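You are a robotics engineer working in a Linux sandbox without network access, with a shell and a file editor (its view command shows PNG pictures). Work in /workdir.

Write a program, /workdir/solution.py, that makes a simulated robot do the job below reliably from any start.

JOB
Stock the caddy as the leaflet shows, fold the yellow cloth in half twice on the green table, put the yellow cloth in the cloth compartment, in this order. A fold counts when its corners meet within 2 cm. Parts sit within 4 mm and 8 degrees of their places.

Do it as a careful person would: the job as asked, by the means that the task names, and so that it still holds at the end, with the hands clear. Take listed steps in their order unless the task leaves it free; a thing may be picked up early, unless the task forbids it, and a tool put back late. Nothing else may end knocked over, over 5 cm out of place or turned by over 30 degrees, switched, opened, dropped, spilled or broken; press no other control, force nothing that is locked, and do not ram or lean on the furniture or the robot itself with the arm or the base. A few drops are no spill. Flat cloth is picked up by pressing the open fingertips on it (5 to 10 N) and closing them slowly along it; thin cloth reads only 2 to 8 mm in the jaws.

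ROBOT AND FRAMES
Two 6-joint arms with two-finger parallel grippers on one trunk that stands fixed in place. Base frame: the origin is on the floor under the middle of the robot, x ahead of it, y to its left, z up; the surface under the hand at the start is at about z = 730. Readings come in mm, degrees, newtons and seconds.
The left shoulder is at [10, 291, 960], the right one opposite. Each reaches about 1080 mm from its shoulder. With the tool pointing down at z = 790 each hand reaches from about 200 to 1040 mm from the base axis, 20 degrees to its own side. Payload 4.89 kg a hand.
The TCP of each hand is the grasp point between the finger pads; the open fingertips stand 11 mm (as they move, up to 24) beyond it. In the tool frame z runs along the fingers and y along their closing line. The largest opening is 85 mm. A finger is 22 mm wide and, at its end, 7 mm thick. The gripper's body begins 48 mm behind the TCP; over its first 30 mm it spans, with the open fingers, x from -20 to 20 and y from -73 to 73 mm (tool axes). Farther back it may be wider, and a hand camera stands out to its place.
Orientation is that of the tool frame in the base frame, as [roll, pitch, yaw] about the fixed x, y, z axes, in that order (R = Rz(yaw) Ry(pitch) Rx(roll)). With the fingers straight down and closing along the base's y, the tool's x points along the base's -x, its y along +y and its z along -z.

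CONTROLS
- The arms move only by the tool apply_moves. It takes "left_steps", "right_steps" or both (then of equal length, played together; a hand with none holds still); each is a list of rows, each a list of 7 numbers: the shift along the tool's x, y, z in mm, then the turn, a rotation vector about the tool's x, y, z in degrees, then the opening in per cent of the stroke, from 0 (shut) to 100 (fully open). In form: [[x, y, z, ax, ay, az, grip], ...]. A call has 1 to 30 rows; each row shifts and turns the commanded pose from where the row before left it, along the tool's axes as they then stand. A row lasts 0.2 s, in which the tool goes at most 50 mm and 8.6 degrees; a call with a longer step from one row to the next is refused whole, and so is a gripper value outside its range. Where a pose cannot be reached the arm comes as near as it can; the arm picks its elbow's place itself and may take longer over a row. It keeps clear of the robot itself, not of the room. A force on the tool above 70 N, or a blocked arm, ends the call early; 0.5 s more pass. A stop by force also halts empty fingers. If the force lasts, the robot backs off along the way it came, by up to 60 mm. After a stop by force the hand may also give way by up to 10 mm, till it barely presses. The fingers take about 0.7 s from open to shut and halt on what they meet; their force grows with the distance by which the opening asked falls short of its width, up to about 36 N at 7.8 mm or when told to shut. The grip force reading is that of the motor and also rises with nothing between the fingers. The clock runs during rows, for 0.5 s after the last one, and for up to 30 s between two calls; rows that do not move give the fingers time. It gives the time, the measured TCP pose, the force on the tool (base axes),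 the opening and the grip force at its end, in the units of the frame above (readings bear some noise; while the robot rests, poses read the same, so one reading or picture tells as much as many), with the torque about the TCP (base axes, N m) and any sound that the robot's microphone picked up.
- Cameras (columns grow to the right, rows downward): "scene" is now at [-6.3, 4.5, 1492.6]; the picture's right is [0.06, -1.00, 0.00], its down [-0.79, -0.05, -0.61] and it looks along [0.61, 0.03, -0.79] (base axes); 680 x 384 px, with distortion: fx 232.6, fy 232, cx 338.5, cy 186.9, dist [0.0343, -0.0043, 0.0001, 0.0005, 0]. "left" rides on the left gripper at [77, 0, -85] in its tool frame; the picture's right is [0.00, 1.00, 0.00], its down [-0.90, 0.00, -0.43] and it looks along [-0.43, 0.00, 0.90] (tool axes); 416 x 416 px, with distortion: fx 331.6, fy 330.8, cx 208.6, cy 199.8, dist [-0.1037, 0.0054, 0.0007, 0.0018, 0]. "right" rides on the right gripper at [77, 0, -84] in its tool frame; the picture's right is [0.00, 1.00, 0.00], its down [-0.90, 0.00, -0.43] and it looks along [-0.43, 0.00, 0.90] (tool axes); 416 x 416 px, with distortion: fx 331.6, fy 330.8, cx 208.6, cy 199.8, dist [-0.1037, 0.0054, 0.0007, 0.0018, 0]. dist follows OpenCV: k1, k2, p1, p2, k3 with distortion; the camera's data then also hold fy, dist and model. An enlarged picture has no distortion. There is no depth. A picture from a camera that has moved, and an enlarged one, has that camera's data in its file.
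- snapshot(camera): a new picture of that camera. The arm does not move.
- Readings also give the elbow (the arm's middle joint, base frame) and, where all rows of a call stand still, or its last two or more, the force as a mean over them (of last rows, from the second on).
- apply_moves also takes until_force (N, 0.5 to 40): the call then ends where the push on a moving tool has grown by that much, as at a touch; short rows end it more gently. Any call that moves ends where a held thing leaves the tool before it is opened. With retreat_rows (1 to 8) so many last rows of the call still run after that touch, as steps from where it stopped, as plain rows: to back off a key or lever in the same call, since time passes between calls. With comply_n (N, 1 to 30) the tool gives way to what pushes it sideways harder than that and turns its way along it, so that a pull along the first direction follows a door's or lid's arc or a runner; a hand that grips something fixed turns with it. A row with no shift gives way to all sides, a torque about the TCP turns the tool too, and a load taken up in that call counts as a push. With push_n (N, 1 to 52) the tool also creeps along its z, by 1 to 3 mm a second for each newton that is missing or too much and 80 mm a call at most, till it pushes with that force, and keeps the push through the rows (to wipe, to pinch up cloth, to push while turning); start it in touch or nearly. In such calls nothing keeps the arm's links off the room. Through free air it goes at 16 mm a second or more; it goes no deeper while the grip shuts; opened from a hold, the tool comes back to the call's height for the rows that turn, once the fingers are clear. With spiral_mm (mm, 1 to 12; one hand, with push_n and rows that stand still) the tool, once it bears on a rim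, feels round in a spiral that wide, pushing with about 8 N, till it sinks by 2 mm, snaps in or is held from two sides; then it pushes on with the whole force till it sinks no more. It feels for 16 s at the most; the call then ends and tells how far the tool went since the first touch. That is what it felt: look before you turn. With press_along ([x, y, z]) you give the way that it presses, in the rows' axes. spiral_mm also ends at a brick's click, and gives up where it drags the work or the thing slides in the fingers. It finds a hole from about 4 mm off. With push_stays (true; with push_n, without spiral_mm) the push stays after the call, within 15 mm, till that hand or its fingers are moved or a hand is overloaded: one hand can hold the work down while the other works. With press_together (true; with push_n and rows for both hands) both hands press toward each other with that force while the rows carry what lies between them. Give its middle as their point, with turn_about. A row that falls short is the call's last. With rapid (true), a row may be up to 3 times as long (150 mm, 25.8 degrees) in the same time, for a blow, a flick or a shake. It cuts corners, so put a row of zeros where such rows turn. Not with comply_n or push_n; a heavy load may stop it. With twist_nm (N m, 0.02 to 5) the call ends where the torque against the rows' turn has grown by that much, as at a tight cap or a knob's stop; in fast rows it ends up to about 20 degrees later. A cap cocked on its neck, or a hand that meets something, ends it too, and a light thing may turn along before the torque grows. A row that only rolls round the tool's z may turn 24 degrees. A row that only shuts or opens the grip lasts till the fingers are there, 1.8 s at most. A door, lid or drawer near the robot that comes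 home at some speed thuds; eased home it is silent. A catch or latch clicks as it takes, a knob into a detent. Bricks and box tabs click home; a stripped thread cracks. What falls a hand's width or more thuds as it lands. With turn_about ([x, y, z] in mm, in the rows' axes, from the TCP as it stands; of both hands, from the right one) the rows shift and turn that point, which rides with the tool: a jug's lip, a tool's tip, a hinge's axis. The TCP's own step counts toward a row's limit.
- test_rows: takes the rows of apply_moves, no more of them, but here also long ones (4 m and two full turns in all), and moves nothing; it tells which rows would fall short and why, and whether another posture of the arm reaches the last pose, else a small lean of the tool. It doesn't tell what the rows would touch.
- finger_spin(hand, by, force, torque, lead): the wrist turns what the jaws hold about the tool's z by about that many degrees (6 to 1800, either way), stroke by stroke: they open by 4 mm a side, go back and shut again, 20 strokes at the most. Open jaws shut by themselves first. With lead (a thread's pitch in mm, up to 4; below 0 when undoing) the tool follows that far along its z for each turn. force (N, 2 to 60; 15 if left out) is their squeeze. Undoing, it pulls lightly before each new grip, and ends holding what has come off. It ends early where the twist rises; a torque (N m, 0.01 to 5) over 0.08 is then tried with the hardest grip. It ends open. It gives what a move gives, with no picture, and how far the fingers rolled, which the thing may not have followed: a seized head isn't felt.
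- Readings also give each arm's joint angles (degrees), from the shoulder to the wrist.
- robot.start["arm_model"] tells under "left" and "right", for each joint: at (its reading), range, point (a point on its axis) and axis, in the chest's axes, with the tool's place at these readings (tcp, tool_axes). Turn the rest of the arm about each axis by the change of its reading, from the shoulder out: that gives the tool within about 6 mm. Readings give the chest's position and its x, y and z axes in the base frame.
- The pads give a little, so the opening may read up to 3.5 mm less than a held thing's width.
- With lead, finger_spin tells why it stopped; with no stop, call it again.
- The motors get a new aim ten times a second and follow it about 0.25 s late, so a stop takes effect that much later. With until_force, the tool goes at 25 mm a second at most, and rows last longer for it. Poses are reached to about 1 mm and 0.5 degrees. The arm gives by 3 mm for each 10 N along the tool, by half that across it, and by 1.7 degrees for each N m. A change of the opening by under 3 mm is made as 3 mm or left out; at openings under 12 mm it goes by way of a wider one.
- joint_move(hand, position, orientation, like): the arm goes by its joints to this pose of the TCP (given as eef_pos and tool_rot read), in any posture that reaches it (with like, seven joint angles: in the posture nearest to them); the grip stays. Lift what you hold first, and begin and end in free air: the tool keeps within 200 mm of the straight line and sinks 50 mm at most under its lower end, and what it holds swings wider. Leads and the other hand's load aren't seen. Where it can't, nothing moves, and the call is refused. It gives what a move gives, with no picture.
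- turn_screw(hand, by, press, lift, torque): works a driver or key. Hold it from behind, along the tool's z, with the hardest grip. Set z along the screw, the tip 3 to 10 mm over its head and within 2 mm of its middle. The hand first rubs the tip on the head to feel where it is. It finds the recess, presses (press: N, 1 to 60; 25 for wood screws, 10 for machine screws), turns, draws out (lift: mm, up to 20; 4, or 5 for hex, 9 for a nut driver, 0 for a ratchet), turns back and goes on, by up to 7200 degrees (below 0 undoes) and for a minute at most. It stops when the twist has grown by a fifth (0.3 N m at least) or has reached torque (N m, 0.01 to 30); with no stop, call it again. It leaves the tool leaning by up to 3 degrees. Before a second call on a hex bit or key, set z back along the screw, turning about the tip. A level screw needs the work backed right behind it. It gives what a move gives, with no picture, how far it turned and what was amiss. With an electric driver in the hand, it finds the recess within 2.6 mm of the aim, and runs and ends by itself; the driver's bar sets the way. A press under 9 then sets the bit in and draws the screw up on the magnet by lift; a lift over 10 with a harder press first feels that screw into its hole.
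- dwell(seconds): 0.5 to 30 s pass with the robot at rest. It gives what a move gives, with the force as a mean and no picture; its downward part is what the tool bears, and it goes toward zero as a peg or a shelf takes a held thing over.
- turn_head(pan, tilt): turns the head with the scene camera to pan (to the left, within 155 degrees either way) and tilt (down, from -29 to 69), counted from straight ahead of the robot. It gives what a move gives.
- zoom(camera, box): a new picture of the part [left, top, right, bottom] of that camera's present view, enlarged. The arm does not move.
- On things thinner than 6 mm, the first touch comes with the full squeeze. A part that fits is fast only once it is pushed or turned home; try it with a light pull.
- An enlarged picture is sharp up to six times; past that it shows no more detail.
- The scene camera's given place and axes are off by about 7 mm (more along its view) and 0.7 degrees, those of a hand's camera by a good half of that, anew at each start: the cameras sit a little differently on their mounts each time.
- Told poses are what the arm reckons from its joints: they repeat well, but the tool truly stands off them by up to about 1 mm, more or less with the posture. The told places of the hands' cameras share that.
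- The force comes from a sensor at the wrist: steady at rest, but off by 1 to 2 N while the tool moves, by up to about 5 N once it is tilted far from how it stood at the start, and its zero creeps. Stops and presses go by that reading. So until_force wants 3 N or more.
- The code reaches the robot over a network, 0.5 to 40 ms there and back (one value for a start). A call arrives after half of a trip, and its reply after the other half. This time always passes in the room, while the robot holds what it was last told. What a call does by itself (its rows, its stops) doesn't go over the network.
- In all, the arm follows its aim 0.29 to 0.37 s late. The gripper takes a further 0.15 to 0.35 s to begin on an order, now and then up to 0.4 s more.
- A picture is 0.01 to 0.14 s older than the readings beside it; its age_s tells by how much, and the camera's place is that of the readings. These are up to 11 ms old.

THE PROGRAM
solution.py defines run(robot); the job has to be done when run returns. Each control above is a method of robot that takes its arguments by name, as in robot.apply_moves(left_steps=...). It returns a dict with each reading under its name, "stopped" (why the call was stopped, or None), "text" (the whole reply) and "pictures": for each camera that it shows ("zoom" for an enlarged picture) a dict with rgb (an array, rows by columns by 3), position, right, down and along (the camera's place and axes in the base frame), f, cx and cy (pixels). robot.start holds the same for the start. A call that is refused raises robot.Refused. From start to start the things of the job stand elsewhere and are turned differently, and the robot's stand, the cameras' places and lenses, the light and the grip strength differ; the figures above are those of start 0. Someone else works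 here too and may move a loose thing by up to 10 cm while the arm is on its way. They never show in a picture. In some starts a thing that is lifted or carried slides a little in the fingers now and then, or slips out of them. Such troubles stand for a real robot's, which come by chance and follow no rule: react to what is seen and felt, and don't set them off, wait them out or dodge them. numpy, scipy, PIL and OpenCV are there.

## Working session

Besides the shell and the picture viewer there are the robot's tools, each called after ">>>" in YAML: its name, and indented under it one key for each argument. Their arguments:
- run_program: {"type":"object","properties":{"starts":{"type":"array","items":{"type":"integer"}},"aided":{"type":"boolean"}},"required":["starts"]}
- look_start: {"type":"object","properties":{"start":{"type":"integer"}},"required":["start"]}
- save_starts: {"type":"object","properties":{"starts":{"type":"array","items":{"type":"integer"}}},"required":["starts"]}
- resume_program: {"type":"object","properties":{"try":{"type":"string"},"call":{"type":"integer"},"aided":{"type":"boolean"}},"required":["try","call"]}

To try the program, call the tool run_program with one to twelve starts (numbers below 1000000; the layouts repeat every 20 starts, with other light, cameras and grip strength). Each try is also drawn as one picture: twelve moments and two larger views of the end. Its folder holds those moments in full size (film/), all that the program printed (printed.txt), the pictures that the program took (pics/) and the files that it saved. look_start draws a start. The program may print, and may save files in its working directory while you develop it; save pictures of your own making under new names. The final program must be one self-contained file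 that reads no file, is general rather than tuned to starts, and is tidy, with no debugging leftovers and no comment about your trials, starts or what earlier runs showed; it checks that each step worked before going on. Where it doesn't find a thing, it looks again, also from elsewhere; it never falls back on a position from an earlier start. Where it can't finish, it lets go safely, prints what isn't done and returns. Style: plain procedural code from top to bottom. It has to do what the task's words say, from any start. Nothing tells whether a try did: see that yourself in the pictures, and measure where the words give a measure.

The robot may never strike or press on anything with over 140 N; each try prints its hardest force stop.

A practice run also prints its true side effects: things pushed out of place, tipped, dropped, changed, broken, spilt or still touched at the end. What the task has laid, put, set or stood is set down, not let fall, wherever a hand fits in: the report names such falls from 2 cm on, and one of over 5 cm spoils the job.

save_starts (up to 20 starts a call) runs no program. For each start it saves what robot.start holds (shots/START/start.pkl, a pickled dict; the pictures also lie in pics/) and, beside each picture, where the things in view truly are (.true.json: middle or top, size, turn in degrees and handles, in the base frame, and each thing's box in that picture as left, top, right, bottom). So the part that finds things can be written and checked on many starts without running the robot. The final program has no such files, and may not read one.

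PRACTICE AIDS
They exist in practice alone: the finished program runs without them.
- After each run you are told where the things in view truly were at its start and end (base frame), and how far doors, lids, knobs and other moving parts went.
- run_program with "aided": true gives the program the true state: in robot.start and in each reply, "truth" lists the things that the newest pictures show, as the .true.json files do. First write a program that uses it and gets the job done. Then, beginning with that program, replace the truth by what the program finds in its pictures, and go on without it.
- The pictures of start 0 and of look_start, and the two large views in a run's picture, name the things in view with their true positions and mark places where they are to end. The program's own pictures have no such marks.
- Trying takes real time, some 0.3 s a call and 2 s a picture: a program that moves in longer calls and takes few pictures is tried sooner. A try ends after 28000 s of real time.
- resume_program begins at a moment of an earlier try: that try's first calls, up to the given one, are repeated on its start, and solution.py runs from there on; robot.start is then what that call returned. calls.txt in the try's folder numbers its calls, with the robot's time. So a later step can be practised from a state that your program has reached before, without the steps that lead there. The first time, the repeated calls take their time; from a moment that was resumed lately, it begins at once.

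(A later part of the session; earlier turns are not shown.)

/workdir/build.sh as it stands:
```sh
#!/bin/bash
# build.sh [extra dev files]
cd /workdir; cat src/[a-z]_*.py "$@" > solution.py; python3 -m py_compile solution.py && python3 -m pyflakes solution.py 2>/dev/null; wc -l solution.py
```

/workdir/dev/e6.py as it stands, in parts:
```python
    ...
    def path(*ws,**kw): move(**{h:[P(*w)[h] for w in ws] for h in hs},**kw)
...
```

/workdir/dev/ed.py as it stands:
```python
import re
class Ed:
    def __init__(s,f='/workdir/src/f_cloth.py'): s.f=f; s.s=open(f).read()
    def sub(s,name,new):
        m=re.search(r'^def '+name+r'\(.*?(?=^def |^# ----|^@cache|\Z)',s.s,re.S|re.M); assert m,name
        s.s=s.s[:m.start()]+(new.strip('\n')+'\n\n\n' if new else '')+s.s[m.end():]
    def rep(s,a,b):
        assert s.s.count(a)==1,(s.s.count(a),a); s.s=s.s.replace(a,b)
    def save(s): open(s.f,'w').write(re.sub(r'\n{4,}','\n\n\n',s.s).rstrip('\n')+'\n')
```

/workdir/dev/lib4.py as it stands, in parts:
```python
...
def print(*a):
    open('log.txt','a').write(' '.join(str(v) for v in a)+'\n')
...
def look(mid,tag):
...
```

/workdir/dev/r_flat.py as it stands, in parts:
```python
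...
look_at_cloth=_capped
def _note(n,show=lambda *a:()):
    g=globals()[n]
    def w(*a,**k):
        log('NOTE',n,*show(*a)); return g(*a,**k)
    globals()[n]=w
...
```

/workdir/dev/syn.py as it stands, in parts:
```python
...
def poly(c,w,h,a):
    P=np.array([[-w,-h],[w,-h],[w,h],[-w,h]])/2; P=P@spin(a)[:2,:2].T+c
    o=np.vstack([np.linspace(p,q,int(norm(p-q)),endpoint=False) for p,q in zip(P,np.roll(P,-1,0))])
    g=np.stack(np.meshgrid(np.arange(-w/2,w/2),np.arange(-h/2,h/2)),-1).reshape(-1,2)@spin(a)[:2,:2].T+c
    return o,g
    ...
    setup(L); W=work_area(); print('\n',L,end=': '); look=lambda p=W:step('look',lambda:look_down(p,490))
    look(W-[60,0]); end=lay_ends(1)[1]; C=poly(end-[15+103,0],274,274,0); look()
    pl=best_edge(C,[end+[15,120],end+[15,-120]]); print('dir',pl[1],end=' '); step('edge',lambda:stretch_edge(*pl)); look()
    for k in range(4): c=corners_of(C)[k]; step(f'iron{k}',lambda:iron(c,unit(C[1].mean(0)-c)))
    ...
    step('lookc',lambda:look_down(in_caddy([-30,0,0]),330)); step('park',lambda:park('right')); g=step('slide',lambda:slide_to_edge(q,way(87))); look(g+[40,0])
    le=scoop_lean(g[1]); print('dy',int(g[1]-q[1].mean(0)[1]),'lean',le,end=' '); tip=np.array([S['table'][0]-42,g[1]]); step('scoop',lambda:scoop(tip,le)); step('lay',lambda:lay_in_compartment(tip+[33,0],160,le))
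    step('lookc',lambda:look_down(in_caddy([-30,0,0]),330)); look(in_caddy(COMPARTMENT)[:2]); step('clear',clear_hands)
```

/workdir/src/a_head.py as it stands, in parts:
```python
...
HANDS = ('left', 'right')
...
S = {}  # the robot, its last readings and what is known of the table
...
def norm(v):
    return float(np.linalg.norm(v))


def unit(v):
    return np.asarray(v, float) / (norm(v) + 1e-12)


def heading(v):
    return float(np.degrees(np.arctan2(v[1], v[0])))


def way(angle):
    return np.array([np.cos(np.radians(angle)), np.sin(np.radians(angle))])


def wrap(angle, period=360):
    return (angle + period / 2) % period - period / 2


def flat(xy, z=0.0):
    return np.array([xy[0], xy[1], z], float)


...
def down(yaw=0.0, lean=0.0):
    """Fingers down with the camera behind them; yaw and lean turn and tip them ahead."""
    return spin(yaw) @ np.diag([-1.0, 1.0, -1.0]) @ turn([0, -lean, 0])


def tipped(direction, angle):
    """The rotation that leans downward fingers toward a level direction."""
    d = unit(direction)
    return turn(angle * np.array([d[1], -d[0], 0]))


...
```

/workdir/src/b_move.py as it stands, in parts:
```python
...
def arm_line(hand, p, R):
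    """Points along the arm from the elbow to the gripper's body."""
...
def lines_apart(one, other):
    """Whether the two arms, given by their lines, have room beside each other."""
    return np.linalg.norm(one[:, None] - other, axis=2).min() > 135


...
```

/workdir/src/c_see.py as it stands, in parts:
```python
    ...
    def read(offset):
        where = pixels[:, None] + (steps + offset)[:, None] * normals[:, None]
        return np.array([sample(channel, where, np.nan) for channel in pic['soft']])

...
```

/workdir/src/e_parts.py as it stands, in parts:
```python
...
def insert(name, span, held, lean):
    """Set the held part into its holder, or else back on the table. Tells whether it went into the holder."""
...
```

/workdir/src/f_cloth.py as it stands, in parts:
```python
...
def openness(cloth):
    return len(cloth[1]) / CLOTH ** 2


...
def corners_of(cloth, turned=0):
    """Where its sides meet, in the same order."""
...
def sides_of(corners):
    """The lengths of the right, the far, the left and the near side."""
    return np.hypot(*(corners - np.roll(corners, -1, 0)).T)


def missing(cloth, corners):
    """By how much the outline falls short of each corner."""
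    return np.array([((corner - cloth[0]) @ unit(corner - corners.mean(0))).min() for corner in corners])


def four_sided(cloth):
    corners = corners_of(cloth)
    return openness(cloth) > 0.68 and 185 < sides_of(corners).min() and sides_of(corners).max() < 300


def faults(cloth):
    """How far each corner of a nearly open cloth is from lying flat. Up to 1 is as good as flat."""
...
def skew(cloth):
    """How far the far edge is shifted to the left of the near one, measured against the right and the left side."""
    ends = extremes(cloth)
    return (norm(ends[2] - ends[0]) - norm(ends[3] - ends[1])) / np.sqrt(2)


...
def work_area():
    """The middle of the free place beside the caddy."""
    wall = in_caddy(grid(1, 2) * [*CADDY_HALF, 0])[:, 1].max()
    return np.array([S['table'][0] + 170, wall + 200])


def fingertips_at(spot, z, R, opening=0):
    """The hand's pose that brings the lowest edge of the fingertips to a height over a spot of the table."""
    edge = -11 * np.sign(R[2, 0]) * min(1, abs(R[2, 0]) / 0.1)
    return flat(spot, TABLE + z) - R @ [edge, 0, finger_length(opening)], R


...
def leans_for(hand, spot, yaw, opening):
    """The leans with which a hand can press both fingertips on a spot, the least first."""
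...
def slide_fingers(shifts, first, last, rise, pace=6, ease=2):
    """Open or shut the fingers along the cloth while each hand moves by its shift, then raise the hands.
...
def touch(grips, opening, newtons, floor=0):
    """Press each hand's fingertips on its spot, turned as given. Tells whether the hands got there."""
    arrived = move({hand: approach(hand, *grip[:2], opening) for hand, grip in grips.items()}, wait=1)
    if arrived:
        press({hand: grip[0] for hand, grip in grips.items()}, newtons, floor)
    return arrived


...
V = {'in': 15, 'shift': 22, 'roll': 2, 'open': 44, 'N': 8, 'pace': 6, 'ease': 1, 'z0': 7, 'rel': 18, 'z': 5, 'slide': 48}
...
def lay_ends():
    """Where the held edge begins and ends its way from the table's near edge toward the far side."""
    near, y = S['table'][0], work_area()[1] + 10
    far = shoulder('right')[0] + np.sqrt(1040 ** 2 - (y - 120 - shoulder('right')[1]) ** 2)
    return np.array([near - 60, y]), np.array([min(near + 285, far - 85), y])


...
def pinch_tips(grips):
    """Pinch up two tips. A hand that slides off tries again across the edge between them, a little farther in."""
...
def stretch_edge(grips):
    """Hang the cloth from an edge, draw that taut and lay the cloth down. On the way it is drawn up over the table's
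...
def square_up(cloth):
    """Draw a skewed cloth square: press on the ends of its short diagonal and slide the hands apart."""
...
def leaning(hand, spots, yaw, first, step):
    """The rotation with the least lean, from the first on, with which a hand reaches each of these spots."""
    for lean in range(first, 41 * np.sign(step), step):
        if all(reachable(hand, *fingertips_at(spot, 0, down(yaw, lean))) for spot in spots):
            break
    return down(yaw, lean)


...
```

```bash
cd /workdir; cat > /tmp/e2.py <<'EOF'
import sys; sys.path.insert(0,'dev')
from ed import Ed
e=Ed()
e.rep("(0.3 + 2 * four_sided(cloth)), grips\n","(0.3 + 2 * four_sided(cloth)), grips, across\n")
e.rep("best = (cost + plan[0], plan[1])","best = (cost + plan[0], plan[1:])")
e.rep("def pinch_tips(grips):","def pinch_tips(grips, across):")
e.rep("(spot + 14 * way(angle + 90) * np.sign(way(angle + 90) @ (S['cloth'] - spot)), options[0], (0, 0))","(spot + 14 * across, options[0], (0, 0))")
e.rep("def stretch_edge(grips):","def stretch_edge(grips, across):")
e.rep("    if pinch_tips(grips):","    if pinch_tips(grips, across):")
e.rep("            S['cloth'] = cloth[1].mean(0)\n            used = stretch_edge(plan)","            used = stretch_edge(*plan)")
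e.sub('iron','''
def iron(corner, inward, floor=0):
    """Wipe a corner flat: one left finger stays on the cloth while the other slides out over the corner.
    On a stack of layers the sliding finger rises a little."""
    spot, slope = corner + 63 * inward, floor / 5
    options = [(abs(lean) + abs(wrap(yaw - 30)) / 30, down(yaw, lean)) for yaw in heading(inward) + np.array([90, -90])
               for lean in leans_for('left', spot, yaw, 28) if lean in leans_for('left', spot - 28 * inward, yaw, 84)]
    if options and touch({'left': (spot, tipped(-inward, slope) @ min(options, key=lambda option: option[0])[1])}, 28, 6, floor):
        slide_fingers({'left': 28 * flat(-inward, np.radians(slope))}, 28, 84, 70, 8)
''')
e.sub('smooth','''
def smooth(cloth, limit):
    """Iron a nearly open cloth and draw it square while that helps. Gives the cloth and whether it then lies flat."""
    before, pulls = np.inf, 0
    while four_sided(cloth) and openness(cloth) > 0.8 and sides_of(corners_of(cloth)).min() > 222:
        corners, fault = corners_of(cloth), faults(cloth)
        cut = missing(cloth, corners) > 7 * limit
        if not cut.any() and abs(skew(cloth)) > 4.5 * max(limit, fault.max()) and pulls < 4:
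            square_up(cloth)
            pulls += 1
        elif fault.max() < limit:
            return cloth, abs(skew(cloth)) < 8 * limit
        elif np.maximum(fault - limit, 0).sum() < 0.7 * before:
            before = np.maximum(fault - limit, 0).sum()
            for k in np.flatnonzero(fault >= max(limit, 0.6 * fault.max())):
                iron(corners[k], unit(corners.mean(0) - corners[k]))
        else:
            break
        cloth = look_at_cloth()
    return cloth, False
''')
e.rep('''    turned = {hand: leaning(hand, [spots[hand], goals[hand]], angle + flip, lean, 6)
              for hand, flip, lean in (('left', -180, 0), ('right', 0, 28))}
''','''    for aside in (28, 32, 36):
        turned = {hand: leaning(hand, [spots[hand], goals[hand]], angle + flip, lean, 6)
                  for hand, flip, lean in (('left', -180, 0), ('right', 0, aside))}
        if lines_apart(*(arm_line(hand, *fingertips_at(goals[hand], 10, tipped(-ahead, 15) @ turned[hand])) for hand in HANDS)):
            break
''')
e.rep('''def look_at_cloth(around=None, z=2):
    """The whole cloth as seen from above."""
''','''def look_at_cloth(around=None, z=2):
    """The whole cloth as seen from above, beginning with a look around a place or at the free table."""
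    around = work_area() + [22, 10] if around is None else around
''')
e.s=e.s.replace("look_at_cloth(work_area())","look_at_cloth()")
e.save()
EOF
python3 /tmp/e2.py
python3 - <<'EOF'
s=open('/workdir/dev/r_flat.py').read()
import re
s=re.sub(r"_note\('pinch_tips'.*\n","""_note('pinch_tips',lambda g,a:(S.get('var','')+('^' if a@way(heading(g['left'][0]-g['right'][0])-90)>0 else 'v'),''.join('t' if abs(norm(x[2])-10)<.1 else 'r' for x in g.values())))\n""",s)
open('/workdir/dev/r_flat.py','w').write(s)
open('/workdir/dev/v.py','w').write('''
_VS={'A':{'in':15,'shift':22,'roll':2,'open':44,'ease':1},'B':{'in':11,'shift':18,'roll':2,'open':36,'ease':1},'C':{'in':21,'shift':0,'roll':0,'open':38,'ease':2}}
_be=best_edge
def best_edge(c,u):
    S['vk']=S.get('vk',_N[0])+1; S['var']='ABC'[S['vk']%3]; V.update(_VS[S['var']]); return _be(c,u)
''')
s=open('/workdir/dev/syn.py').read()
s=s.replace("end=lay_ends(1)[1]; C=poly(end-[15+103,0],274,274,0); look()","end=lay_ends()[1]; C=poly(end-[94,0],274,274,0); look(W+[22,10])").replace("print('dir',pl[1],end=' ')","print('dir',pl[1].round(),end=' ')").replace("[end+[15,120],end+[15,-120]]","[end+[40,120],end+[40,-120]]").replace("S['table'][0]-42,g[1]","S['table'][0]-33,g[1]")
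open('/workdir/dev/syn.py','w').write(s)
EOF
./build.sh; python3 dev/syn.py
```

```text
1805 solution.py

 0: dir [1. 0.] f1 C4 | dy -81 lean 0 lay C1 | 
 1: dir [1. 0.] f1 C4 | dy -71 lean 0 lay C1 | 
 2: dir [ 1. -0.] f1 C4 | dy -131 lean 0 lay C1 | 
 5: dir [1. 0.] edge far811 | look far824 | look far812 | f1 C4 | dy -31 lean 0 lay C1 | 
 8: dir [1. 0.] f1 C4 | dy -61 lean 0 lay C1 | 
 9: dir [1. 0.] look far815 | f1 C4 | dy 8 lean 18 lay C-11 | 
 10: dir [ 1. -0.] f1 C4 | dy 8 lean 12 lay C-10 | lookc far811 | 
 11: dir [ 1. -0.] f1 C4 | dy -161 lean 12 lay C-10 | 
 13: dir [1. 0.] edge far806 | look far817 | look far815 | f1 far819 | dy 8 lean 6 lay C-10 | 
 15: dir [ 1. -0.] f1 C4 | f2 roll166 | dy -161 lean 24 lay C-11 | 
 16: dir [1. 0.] edge far808 | look far823 | look far821 | f1 C4 | dy -121 lean 0 lay C1 | 
 18: dir [1. 0.] look far811 | look far806 | f1 C7 | dy 8 lean 6 lay C-10 | lookc far806 | 
```

```bash
cd /workdir; ./build.sh dev/hooks.py dev/chooks.py dev/r_flat.py dev/v.py
```

```text
1913 solution.py
```

>>> run_program:
  starts: [60,62,65,68,69,70,71,73,74,75,77,79]
  aided: true

```text
start 60: the program ran to its end; ended at 586 s after 264 calls; force stops 0; side effects: none; picture: runs/065_start60/film.png
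truly, at the start (base frame, mm): contact spray can middle [746.0, -401.0, 778.0], turned 171.0 degrees; screen cleaner middle [442.0, -277.0, 775.0], turned 162.0 degrees; dusting brush middle [653.0, -380.0, 768.0], turned -91.0 degrees; solder dispenser middle [745.0, -260.0, 761.0], turned 87.0 degrees; heat paste middle [655.0, -486.0, 749.0], turned -60.0 degrees; orange tape roll middle [615.0, -294.0, 739.0], turned 176.0 degrees; fuse pack middle [599.0, -402.0, 745.0], turned 14.0 degrees; yellow cloth middle [707.0, 152.0, 746.0], its own corners [[601.0, 190.0, 735.0], [647.0, 144.0, 733.0], [738.0, 56.0, 731.0], [735.0, 212.0, 755.0]], 32% lying open; green table top [748.0, 27.0, 730.0], turned -90.0 degrees; cloth compartment top [669.0, -140.0, 736.0], turned -90.0 degrees; folded blue t-shirt middle [638.0, -752.0, 759.0], turned -89.0 degrees; grey caddy middle [603.0, -140.0, 744.0], turned -90.0 degrees; folded blue t-shirt middle [634.0, -762.0, 739.0], turned -91.0 degrees; leaflet middle [944.0, -101.0, 863.0], turned -90.0 degrees
truly, at the end (base frame, mm): contact spray can middle [549.0, -80.0, 784.0], turned 171.0 degrees; screen cleaner middle [549.0, -140.0, 781.0], turned 162.0 degrees; dusting brush middle [550.0, -200.0, 774.0], turned -91.0 degrees; solder dispenser middle [502.0, -211.0, 767.0], turned 162.0 degrees; heat paste middle [472.0, -185.0, 755.0], turned -60.0 degrees; orange tape roll middle [485.0, -85.0, 745.0], turned 175.0 degrees; fuse pack middle [485.0, -143.0, 751.0], turned 90.0 degrees; yellow cloth middle [629.0, 121.0, 742.0], its own corners [[530.0, 100.0, 734.0], [630.0, 144.0, 730.0], [631.0, 275.0, 733.0], [672.0, 191.0, 749.0]], 35% lying open; green table top [748.0, 27.0, 730.0], turned -90.0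 degrees; cloth compartment top [669.0, -140.0, 736.0], turned -90.0 degrees; red drive module middle [458.0, 670.0, 741.0], turned -90.0 degrees; green drive module middle [503.0, 670.0, 741.0], turned -90.0 degrees; blue drive module middle [548.0, 670.0, 741.0], turned -90.0 degrees; folded blue t-shirt middle [638.0, -752.0, 759.0], turned -89.0 degrees; folded blue t-shirt middle [634.0, -762.0, 739.0], turned -91.0 degrees; neck board middle [493.0, 760.0, 742.0], turned -110.0 degrees
Stopped, because dev cap. Not done: the yellow cloth folded and into its compartment.

start 62: the program ran to its end; ended at 489 s after 241 calls; force stops 0; side effects: none; picture: runs/065_start62/film.png
truly, at the start (base frame, mm): contact spray can middle [638.0, -415.0, 778.0], turned 61.0 degrees; screen cleaner middle [759.0, -301.0, 775.0], turned -152.0 degrees; dusting brush middle [483.0, -220.0, 768.0], turned 94.0 degrees; solder dispenser middle [503.0, -321.0, 761.0], turned 51.0 degrees; heat paste middle [651.0, -254.0, 749.0], turned -109.0 degrees; orange tape roll middle [572.0, -276.0, 739.0], turned -106.0 degrees; fuse pack middle [518.0, -370.0, 745.0], turned 99.0 degrees; yellow cloth middle [614.0, 165.0, 753.0], its own corners [[528.0, 190.0, 737.0], [576.0, 127.0, 731.0], [685.0, 92.0, 731.0], [590.0, 226.0, 731.0]], 20% lying open; green table top [748.0, 78.0, 730.0], turned -90.0 degrees; cloth compartment top [669.0, -90.0, 736.0], turned -90.0 degrees; grey caddy middle [603.0, -90.0, 744.0], turned -90.0 degrees; folded blue t-shirt middle [638.0, -702.0, 759.0], turned -89.0 degrees; folded blue t-shirt middle [634.0, -712.0, 739.0], turned -91.0 degrees
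truly, at the end (base frame, mm): contact spray can middle [548.0, -30.0, 784.0], turned 57.0 degrees; screen cleaner middle [550.0, -90.0, 781.0], turned -151.0 degrees; dusting brush middle [549.0, -150.0, 774.0], turned 95.0 degrees; solder dispenser middle [502.0, -161.0, 767.0], turned 51.0 degrees; heat paste middle [471.0, -135.0, 755.0], turned -109.0 degrees; orange tape roll middle [486.0, -36.0, 745.0], turned -105.0 degrees; fuse pack middle [485.0, -93.0, 751.0], turned 90.0 degrees; yellow cloth middle [677.0, -85.0, 739.0], its own corners [[742.0, -20.0, 740.0], [717.0, -45.0, 736.0], [733.0, -17.0, 747.0], [735.0, -15.0, 746.0]], 27% lying open; green table top [748.0, 78.0, 730.0], turned -90.0 degrees; cloth compartment top [669.0, -90.0, 736.0], turned -90.0 degrees; folded blue t-shirt middle [638.0, -702.0, 759.0], turned -89.0 degrees; folded blue t-shirt middle [634.0, -712.0, 739.0], turned -91.0 degrees; red drive module middle [458.0, 720.0, 741.0], turned -90.0 degrees; green drive module middle [503.0, 720.0, 741.0], turned -90.0 degrees; blue drive module middle [548.0, 720.0, 741.0], turned -90.0 degrees
Done: the caddy is stocked, and the yellow cloth lies folded twice in its compartment.

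start 65: the program ran to its end; ended at 447 s after 220 calls; force stops 0; side effects: none; picture: runs/065_start65/film.png
truly, at the start (base frame, mm): contact spray can middle [603.0, -238.0, 778.0], turned -55.0 degrees; screen cleaner middle [935.0, -224.0, 775.0], turned 111.0 degrees; dusting brush middle [939.0, -348.0, 768.0], turned -150.0 degrees; solder dispenser middle [886.0, -276.0, 761.0], turned -124.0 degrees; heat paste middle [729.0, -316.0, 749.0], turned -25.0 degrees; orange tape roll middle [640.0, -322.0, 739.0], turned 114.0 degrees; fuse pack middle [712.0, -202.0, 745.0], turned -67.0 degrees; yellow cloth middle [738.0, 242.0, 749.0], its own corners [[654.0, 287.0, 731.0], [688.0, 223.0, 730.0], [808.0, 166.0, 731.0], [713.0, 296.0, 733.0]], 22% lying open; green table top [848.0, 127.0, 730.0], turned -90.0 degrees; cloth compartment top [769.0, -40.0, 736.0], turned -90.0 degrees; grey caddy middle [703.0, -40.0, 744.0], turned -90.0 degrees
truly, at the end (base frame, mm): contact spray can middle [648.0, 20.0, 784.0], turned -55.0 degrees; screen cleaner middle [648.0, -40.0, 781.0], turned 110.0 degrees; dusting brush middle [649.0, -100.0, 774.0], turned -150.0 degrees; solder dispenser middle [602.0, -110.0, 767.0], turned -124.0 degrees; heat paste middle [572.0, -85.0, 755.0], turned -26.0 degrees; orange tape roll middle [586.0, 15.0, 745.0], turned 113.0 degrees; fuse pack middle [585.0, -42.0, 751.0], turned -90.0 degrees; yellow cloth middle [773.0, -38.0, 739.0], its own corners [[838.0, 26.0, 741.0], [829.0, 11.0, 736.0], [831.0, 27.0, 748.0], [830.0, 31.0, 739.0]], 27% lying open; green table top [848.0, 127.0, 730.0], turned -90.0 degrees; cloth compartment top [769.0, -40.0, 736.0], turned -90.0 degrees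; folded blue t-shirt middle [738.0, -652.0, 759.0], turned -89.0 degrees; red drive module middle [558.0, 770.0, 741.0], turned -90.0 degrees; folded blue t-shirt middle [734.0, -662.0, 739.0], turned -91.0 degrees
Done: the caddy is stocked, and the yellow cloth lies folded twice in its compartment.

start 68: the program ran to its end; ended at 532 s after 249 calls; force stops 0; side effects: none; picture: runs/065_start68/film.png
truly, at the start (base frame, mm): contact spray can middle [561.0, -504.0, 778.0], turned 82.0 degrees; screen cleaner middle [396.0, -411.0, 775.0], turned 97.0 degrees; dusting brush middle [550.0, -325.0, 768.0], turned -125.0 degrees; solder dispenser middle [424.0, -336.0, 761.0], turned 63.0 degrees; heat paste middle [495.0, -490.0, 749.0], turned -35.0 degrees; orange tape roll middle [657.0, -502.0, 739.0], turned -35.0 degrees; fuse pack middle [560.0, -431.0, 745.0], turned 2.0 degrees; yellow cloth middle [640.0, 64.0, 748.0], its own corners [[557.0, 124.0, 743.0], [580.0, 51.0, 730.0], [679.0, -16.0, 731.0], [782.0, 79.0, 731.0]], 31% lying open; green table top [698.0, -22.0, 730.0], turned -90.0 degrees; cloth compartment top [619.0, -190.0, 736.0], turned -90.0 degrees; grey caddy middle [553.0, -190.0, 744.0], turned -90.0 degrees; leaflet middle [898.0, -245.0, 863.0], turned -97.0 degrees
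truly, at the end (base frame, mm): contact spray can middle [499.0, -130.0, 784.0], turned 82.0 degrees; screen cleaner middle [499.0, -190.0, 781.0], turned 97.0 degrees; dusting brush middle [499.0, -249.0, 774.0], turned -125.0 degrees; solder dispenser middle [452.0, -261.0, 767.0], turned 63.0 degrees; heat paste middle [422.0, -234.0, 755.0], turned -35.0 degrees; orange tape roll middle [436.0, -135.0, 745.0], turned -35.0 degrees; fuse pack middle [437.0, -192.0, 751.0], turned 90.0 degrees; yellow cloth middle [612.0, 129.0, 732.0], its own corners [[770.0, 12.0, 731.0], [504.0, -25.0, 735.0], [456.0, 237.0, 731.0], [726.0, 281.0, 731.0]], 96% lying open; green table top [698.0, -22.0, 730.0], turned -90.0 degrees; cloth compartment top [619.0, -190.0, 736.0], turned -90.0 degrees; red drive module middle [408.0, 620.0, 741.0], turned -90.0 degrees; green drive module middle [453.0, 620.0, 741.0], turned -90.0 degrees; blue drive module middle [498.0, 620.0, 741.0], turned -90.0 degrees; folded blue t-shirt middle [588.0, -802.0, 759.0], turned -89.0 degrees; neck board middle [443.0, 710.0, 742.0], turned -110.0 degrees; folded blue t-shirt middle [584.0, -812.0, 739.0], turned -91.0 degrees
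Stopped, because dev cap. Not done: the yellow cloth folded and into its compartment.

start 69: the program ran to its end; ended at 583 s after 282 calls; force stops 0; side effects: none; picture: runs/065_start69/film.png
truly, at the start (base frame, mm): contact spray can middle [797.0, -332.0, 778.0], turned -121.0 degrees; screen cleaner middle [781.0, -270.0, 775.0], turned -118.0 degrees; dusting brush middle [603.0, -290.0, 768.0], turned 37.0 degrees; solder dispenser middle [1018.0, -346.0, 761.0], turned 37.0 degrees; heat paste middle [694.0, -457.0, 749.0], turned 79.0 degrees; orange tape roll middle [696.0, -308.0, 739.0], turned -6.0 degrees; fuse pack middle [890.0, -423.0, 745.0], turned -59.0 degrees; yellow cloth middle [863.0, 164.0, 748.0], its own corners [[783.0, 220.0, 731.0], [806.0, 180.0, 731.0], [900.0, 71.0, 731.0], [879.0, 215.0, 740.0]], 25% lying open; green table top [898.0, 28.0, 730.0], turned -90.0 degrees; cloth compartment top [819.0, -140.0, 736.0], turned -90.0 degrees; grey caddy middle [753.0, -140.0, 744.0], turned -90.0 degrees
truly, at the end (base frame, mm): contact spray can middle [699.0, -80.0, 784.0], turned -124.0 degrees; screen cleaner middle [699.0, -140.0, 781.0], turned -88.0 degrees; dusting brush middle [699.0, -199.0, 774.0], turned 37.0 degrees; solder dispenser middle [652.0, -211.0, 767.0], turned 35.0 degrees; heat paste middle [621.0, -185.0, 755.0], turned 79.0 degrees; orange tape roll middle [635.0, -85.0, 745.0], turned -7.0 degrees; fuse pack middle [636.0, -142.0, 751.0], turned -90.0 degrees; yellow cloth middle [821.0, -134.0, 740.0], its own corners [[885.0, -80.0, 737.0], [890.0, -78.0, 737.0], [882.0, -66.0, 745.0], [884.0, -71.0, 742.0]], 25% lying open; green table top [898.0, 28.0, 730.0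], turned -90.0 degrees; cloth compartment top [819.0, -140.0, 736.0], turned -90.0 degrees; red drive module middle [608.0, 670.0, 741.0], turned -90.0 degrees; green drive module middle [653.0, 670.0, 741.0], turned -90.0 degrees
Done: the caddy is stocked, and the yellow cloth lies folded twice in its compartment.

start 70: the program ran to its end; ended at 510 s after 256 calls; force stops 0; side effects: none; picture: runs/065_start70/film.png
truly, at the start (base frame, mm): contact spray can middle [786.0, -472.0, 778.0], turned -60.0 degrees; screen cleaner middle [770.0, -344.0, 775.0], turned 120.0 degrees; dusting brush middle [710.0, -466.0, 768.0], turned 180.0 degrees; solder dispenser middle [518.0, -387.0, 761.0], turned -164.0 degrees; heat paste middle [531.0, -327.0, 749.0], turned -59.0 degrees; orange tape roll middle [857.0, -352.0, 739.0], turned 88.0 degrees; fuse pack middle [607.0, -343.0, 745.0], turned 97.0 degrees; yellow cloth middle [721.0, 160.0, 748.0], its own corners [[626.0, 194.0, 736.0], [677.0, 154.0, 731.0], [779.0, 78.0, 731.0], [730.0, 251.0, 731.0]], 22% lying open; green table top [848.0, -23.0, 730.0], turned -90.0 degrees; cloth compartment top [769.0, -190.0, 736.0], turned -90.0 degrees; grey caddy middle [703.0, -190.0, 744.0], turned -90.0 degrees
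truly, at the end (base frame, mm): contact spray can middle [648.0, -130.0, 784.0], turned -57.0 degrees; screen cleaner middle [649.0, -191.0, 781.0], turned 120.0 degrees; dusting brush middle [649.0, -250.0, 774.0], turned 180.0 degrees; solder dispenser middle [602.0, -260.0, 767.0], turned -165.0 degrees; heat paste middle [571.0, -235.0, 755.0], turned -59.0 degrees; orange tape roll middle [585.0, -135.0, 745.0], turned 87.0 degrees; fuse pack middle [585.0, -194.0, 751.0], turned 90.0 degrees; yellow cloth middle [772.0, -186.0, 739.0], its own corners [[836.0, -116.0, 743.0], [836.0, -129.0, 739.0], [825.0, -128.0, 755.0], [827.0, -116.0, 750.0]], 27% lying open; green table top [848.0, -23.0, 730.0], turned -90.0 degrees; cloth compartment top [769.0, -190.0, 736.0], turned -90.0 degrees; red drive module middle [558.0, 620.0, 741.0], turned -90.0 degrees; green drive module middle [603.0, 620.0, 741.0], turned -90.0 degrees; blue drive module middle [648.0, 620.0, 741.0], turned -90.0 degrees; neck board middle [593.0, 710.0, 742.0], turned -110.0 degrees
Done: the caddy is stocked, and the yellow cloth lies folded twice in its compartment.

start 71: the program ran to its end; ended at 537 s after 244 calls; force stops 0; side effects: none; picture: runs/065_start71/film.png
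truly, at the start (base frame, mm): contact spray can middle [720.0, -187.0, 778.0], turned 178.0 degrees; screen cleaner middle [635.0, -388.0, 775.0], turned -154.0 degrees; dusting brush middle [791.0, -225.0, 768.0], turned 110.0 degrees; solder dispenser middle [547.0, -234.0, 761.0], turned 74.0 degrees; heat paste middle [492.0, -269.0, 749.0], turned -49.0 degrees; orange tape roll middle [490.0, -379.0, 739.0], turned 105.0 degrees; fuse pack middle [658.0, -212.0, 745.0], turned -158.0 degrees; yellow cloth middle [625.0, 322.0, 746.0], its own corners [[528.0, 359.0, 733.0], [579.0, 323.0, 731.0], [692.0, 241.0, 731.0], [642.0, 381.0, 734.0]], 24% lying open; green table top [698.0, 127.0, 730.0], turned -90.0 degrees; cloth compartment top [619.0, -40.0, 736.0], turned -90.0 degrees; leaflet middle [843.0, 78.0, 863.0], turned -91.0 degrees; grey caddy middle [553.0, -40.0, 744.0], turned -90.0 degrees
truly, at the end (base frame, mm): contact spray can middle [499.0, 20.0, 784.0], turned 178.0 degrees; screen cleaner middle [499.0, -41.0, 781.0], turned -154.0 degrees; dusting brush middle [499.0, -101.0, 774.0], turned 110.0 degrees; solder dispenser middle [452.0, -111.0, 767.0], turned 74.0 degrees; heat paste middle [422.0, -85.0, 755.0], turned -49.0 degrees; orange tape roll middle [436.0, 15.0, 745.0], turned 105.0 degrees; fuse pack middle [435.0, -43.0, 751.0], turned -90.0 degrees; yellow cloth middle [531.0, 270.0, 731.0], its own corners [[404.0, 418.0, 733.0], [389.0, 146.0, 731.0], [659.0, 124.0, 738.0], [677.0, 393.0, 731.0]], 99% lying open; green table top [698.0, 127.0, 730.0], turned -90.0 degrees; cloth compartment top [619.0, -40.0, 736.0], turned -90.0 degrees; folded blue t-shirt middle [588.0, -652.0, 759.0], turned -89.0 degrees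; folded blue t-shirt middle [584.0, -662.0, 739.0], turned -91.0 degrees; red drive module middle [408.0, 770.0, 741.0], turned -90.0 degrees; green drive module middle [453.0, 770.0, 741.0], turned -90.0 degrees; blue drive module middle [498.0, 770.0, 741.0], turned -90.0 degrees
Stopped, because dev cap. Not done: the yellow cloth folded and into its compartment.

start 73: the program ran to its end; ended at 536 s after 252 calls; force stops 0; side effects: none; picture: runs/065_start73/film.png
truly, at the start (base frame, mm): contact spray can middle [788.0, -204.0, 778.0], turned -46.0 degrees; screen cleaner middle [734.0, -298.0, 775.0], turned 81.0 degrees; dusting brush middle [797.0, -120.0, 768.0], turned -13.0 degrees; solder dispenser middle [937.0, -167.0, 761.0], turned -3.0 degrees; heat paste middle [873.0, -221.0, 749.0], turned -175.0 degrees; orange tape roll middle [875.0, -129.0, 739.0], turned 7.0 degrees; fuse pack middle [593.0, -260.0, 745.0], turned -180.0 degrees; yellow cloth middle [821.0, 394.0, 751.0], its own corners [[732.0, 382.0, 735.0], [785.0, 374.0, 730.0], [914.0, 369.0, 731.0], [783.0, 452.0, 731.0]], 20% lying open; green table top [898.0, 177.0, 730.0], turned -90.0 degrees; cloth compartment top [819.0, 10.0, 736.0], turned -90.0 degrees; grey caddy middle [753.0, 10.0, 744.0], turned -90.0 degrees
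truly, at the end (base frame, mm): contact spray can middle [699.0, 70.0, 784.0], turned -47.0 degrees; screen cleaner middle [699.0, 10.0, 781.0], turned 80.0 degrees; dusting brush middle [700.0, -50.0, 774.0], turned 47.0 degrees; solder dispenser middle [652.0, -60.0, 767.0], turned -3.0 degrees; heat paste middle [621.0, -35.0, 755.0], turned -175.0 degrees; orange tape roll middle [636.0, 66.0, 745.0], turned 68.0 degrees; fuse pack middle [636.0, 7.0, 751.0], turned -89.0 degrees; yellow cloth middle [747.0, 292.0, 731.0], its own corners [[617.0, 150.0, 737.0], [855.0, 170.0, 740.0], [836.0, 428.0, 742.0], [612.0, 426.0, 731.0]], 88% lying open; green table top [898.0, 177.0, 730.0], turned -90.0 degrees; cloth compartment top [819.0, 10.0, 736.0], turned -90.0 degrees
Stopped, because dev cap. Not done: the yellow cloth folded and into its compartment.

start 74: the program ran to its end; ended at 474 s after 238 calls; force stops 0; side effects: none; picture: runs/065_start74/film.png
truly, at the start (base frame, mm): contact spray can middle [820.0, -458.0, 778.0], turned -87.0 degrees; screen cleaner middle [657.0, -422.0, 775.0], turned 7.0 degrees; dusting brush middle [855.0, -322.0, 768.0], turned 8.0 degrees; solder dispenser middle [691.0, -499.0, 761.0], turned -20.0 degrees; heat paste middle [681.0, -319.0, 749.0], turned 16.0 degrees; orange tape roll middle [768.0, -355.0, 739.0], turned 68.0 degrees; fuse pack middle [579.0, -372.0, 745.0], turned 124.0 degrees; yellow cloth middle [734.0, 133.0, 745.0], its own corners [[631.0, 187.0, 744.0], [672.0, 129.0, 731.0], [805.0, 60.0, 731.0], [846.0, 217.0, 731.0]], 34% lying open; green table top [798.0, -22.0, 730.0], turned -90.0 degrees; cloth compartment top [719.0, -190.0, 736.0], turned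 -90.0 degrees; grey caddy middle [653.0, -190.0, 744.0], turned -90.0 degrees
truly, at the end (base frame, mm): contact spray can middle [598.0, -130.0, 784.0], turned -87.0 degrees; screen cleaner middle [598.0, -190.0, 781.0], turned 6.0 degrees; dusting brush middle [598.0, -250.0, 774.0], turned 8.0 degrees; solder dispenser middle [552.0, -261.0, 767.0], turned -20.0 degrees; heat paste middle [522.0, -235.0, 755.0], turned -44.0 degrees; orange tape roll middle [536.0, -135.0, 745.0], turned 69.0 degrees; fuse pack middle [536.0, -193.0, 751.0], turned 90.0 degrees; yellow cloth middle [724.0, -189.0, 740.0], its own corners [[792.0, -123.0, 737.0], [790.0, -135.0, 737.0], [788.0, -136.0, 737.0], [778.0, -129.0, 751.0]], 27% lying open; green table top [798.0, -22.0, 730.0], turned -90.0 degrees; cloth compartment top [719.0, -190.0, 736.0], turned -90.0 degrees; red drive module middle [508.0, 620.0, 741.0], turned -90.0 degrees; green drive module middle [553.0, 620.0, 741.0], turned -90.0 degrees; blue drive module middle [598.0, 620.0, 741.0], turned -90.0 degrees; neck board middle [543.0, 710.0, 742.0], turned -110.0 degrees; folded blue t-shirt middle [688.0, -802.0, 759.0], turned -89.0 degrees; folded blue t-shirt middle [684.0, -812.0, 739.0], turned -91.0 degrees
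Done: the caddy is stocked, and the yellow cloth lies folded twice in its compartment.

start 75: the program ran to its end; ended at 631 s after 294 calls; force stops 2, the hardest at 70 N; side effects: none; picture: runs/065_start75/film.png
truly, at the start (base frame, mm): contact spray can middle [673.0, -204.0, 778.0], turned 60.0 degrees; screen cleaner middle [604.0, -189.0, 775.0], turned 145.0 degrees; dusting brush middle [405.0, -188.0, 768.0], turned -55.0 degrees; solder dispenser middle [427.0, -277.0, 761.0], turned 20.0 degrees; heat paste middle [698.0, -124.0, 749.0], turned -34.0 degrees; orange tape roll middle [532.0, -180.0, 739.0], turned 154.0 degrees; fuse pack middle [540.0, -272.0, 745.0], turned 11.0 degrees; yellow cloth middle [588.0, 366.0, 746.0], its own corners [[477.0, 368.0, 733.0], [540.0, 346.0, 731.0], [679.0, 301.0, 733.0], [593.0, 468.0, 734.0]], 27% lying open; green table top [698.0, 178.0, 730.0], turned -90.0 degrees; cloth compartment top [619.0, 10.0, 736.0], turned -90.0 degrees; grey caddy middle [553.0, 10.0, 744.0], turned -90.0 degrees; leaflet middle [898.0, 39.0, 863.0], turned -93.0 degrees
truly, at the end (base frame, mm): contact spray can middle [499.0, 71.0, 784.0], turned 60.0 degrees; screen cleaner middle [499.0, 11.0, 781.0], turned 145.0 degrees; dusting brush middle [498.0, -49.0, 774.0], turned -56.0 degrees; solder dispenser middle [452.0, -60.0, 767.0], turned 19.0 degrees; heat paste middle [421.0, -34.0, 755.0], turned -34.0 degrees; orange tape roll middle [436.0, 66.0, 745.0], turned 155.0 degrees; fuse pack middle [435.0, 7.0, 751.0], turned 90.0 degrees; yellow cloth middle [543.0, 311.0, 732.0], its own corners [[687.0, 186.0, 732.0], [417.0, 170.0, 741.0], [401.0, 442.0, 735.0], [672.0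, 451.0, 742.0]], 97% lying open; green table top [698.0, 178.0, 730.0], turned -90.0 degrees; cloth compartment top [619.0, 10.0, 736.0], turned -90.0 degrees; folded blue t-shirt middle [588.0, -602.0, 759.0], turned -89.0 degrees; folded blue t-shirt middle [584.0, -612.0, 739.0], turned -91.0 degrees
Stopped, because dev cap. Not done: the yellow cloth folded and into its compartment.

start 77: the program ran to its end; ended at 450 s after 221 calls; force stops 0; side effects: none; picture: runs/065_start77/film.png
truly, at the start (base frame, mm): contact spray can middle [803.0, -142.0, 778.0], turned 37.0 degrees; screen cleaner middle [788.0, -304.0, 775.0], turned 10.0 degrees; dusting brush middle [809.0, -204.0, 768.0], turned 106.0 degrees; solder dispenser middle [971.0, -89.0, 761.0], turned -59.0 degrees; heat paste middle [929.0, -225.0, 749.0], turned -16.0 degrees; orange tape roll middle [712.0, -179.0, 739.0], turned -96.0 degrees; fuse pack middle [627.0, -226.0, 745.0], turned 150.0 degrees; yellow cloth middle [784.0, 297.0, 750.0], its own corners [[689.0, 281.0, 739.0], [750.0, 279.0, 731.0], [889.0, 261.0, 731.0], [728.0, 325.0, 731.0]], 21% lying open; green table top [898.0, 177.0, 730.0], turned -90.0 degrees; cloth compartment top [819.0, 10.0, 736.0], turned -90.0 degrees; grey caddy middle [753.0, 10.0, 744.0], turned -90.0 degrees
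truly, at the end (base frame, mm): contact spray can middle [698.0, 71.0, 784.0], turned 36.0 degrees; screen cleaner middle [699.0, 11.0, 781.0], turned 9.0 degrees; dusting brush middle [700.0, -49.0, 774.0], turned 165.0 degrees; solder dispenser middle [652.0, -60.0, 767.0], turned -59.0 degrees; heat paste middle [622.0, -35.0, 755.0], turned -16.0 degrees; orange tape roll middle [636.0, 65.0, 745.0], turned -97.0 degrees; fuse pack middle [636.0, 7.0, 751.0], turned 91.0 degrees; yellow cloth middle [821.0, 15.0, 741.0], its own corners [[892.0, 71.0, 737.0], [881.0, 87.0, 737.0], [883.0, 54.0, 755.0], [876.0, 74.0, 739.0]], 26% lying open; green table top [898.0, 177.0, 730.0], turned -90.0 degrees; cloth compartment top [819.0, 10.0, 736.0], turned -90.0 degrees
Done: the caddy is stocked, and the yellow cloth lies folded twice in its compartment.

start 79: the program ran to its end; ended at 539 s after 263 calls; force stops 0; side effects: none; picture: runs/065_start79/film.png
truly, at the start (base frame, mm): contact spray can middle [553.0, -350.0, 778.0], turned 18.0 degrees; screen cleaner middle [631.0, -348.0, 775.0], turned 35.0 degrees; dusting brush middle [630.0, -272.0, 768.0], turned -142.0 degrees; solder dispenser middle [859.0, -334.0, 761.0], turned -119.0 degrees; heat paste middle [716.0, -287.0, 749.0], turned 70.0 degrees; orange tape roll middle [660.0, -469.0, 739.0], turned -155.0 degrees; fuse pack middle [796.0, -377.0, 745.0], turned 118.0 degrees; yellow cloth middle [725.0, 131.0, 748.0], its own corners [[627.0, 171.0, 738.0], [650.0, 109.0, 731.0], [761.0, 37.0, 731.0], [758.0, 181.0, 759.0]], 26% lying open; green table top [848.0, 28.0, 730.0], turned -90.0 degrees; cloth compartment top [769.0, -140.0, 736.0], turned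 -90.0 degrees; grey caddy middle [703.0, -140.0, 744.0], turned -90.0 degrees
truly, at the end (base frame, mm): contact spray can middle [648.0, -79.0, 784.0], turned 18.0 degrees; screen cleaner middle [649.0, -139.0, 781.0], turned 35.0 degrees; dusting brush middle [648.0, -199.0, 774.0], turned -98.0 degrees; solder dispenser middle [602.0, -210.0, 767.0], turned -119.0 degrees; heat paste middle [571.0, -184.0, 755.0], turned 70.0 degrees; orange tape roll middle [585.0, -84.0, 745.0], turned -156.0 degrees; fuse pack middle [586.0, -143.0, 751.0], turned 90.0 degrees; yellow cloth middle [770.0, -138.0, 740.0], its own corners [[836.0, -77.0, 737.0], [835.0, -83.0, 749.0], [831.0, -80.0, 746.0], [838.0, -73.0, 737.0]], 26% lying open; green table top [848.0, 28.0, 730.0], turned -90.0 degrees; cloth compartment top [769.0, -140.0, 736.0], turned -90.0 degrees; red drive module middle [558.0, 670.0, 741.0], turned -90.0 degrees; green drive module middle [603.0, 670.0, 741.0], turned -90.0 degrees; blue drive module middle [648.0, 670.0, 741.0], turned -90.0 degrees; neck board middle [593.0, 760.0, 742.0], turned -110.0 degrees
Done: the caddy is stocked, and the yellow cloth lies folded twice in its compartment.
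```

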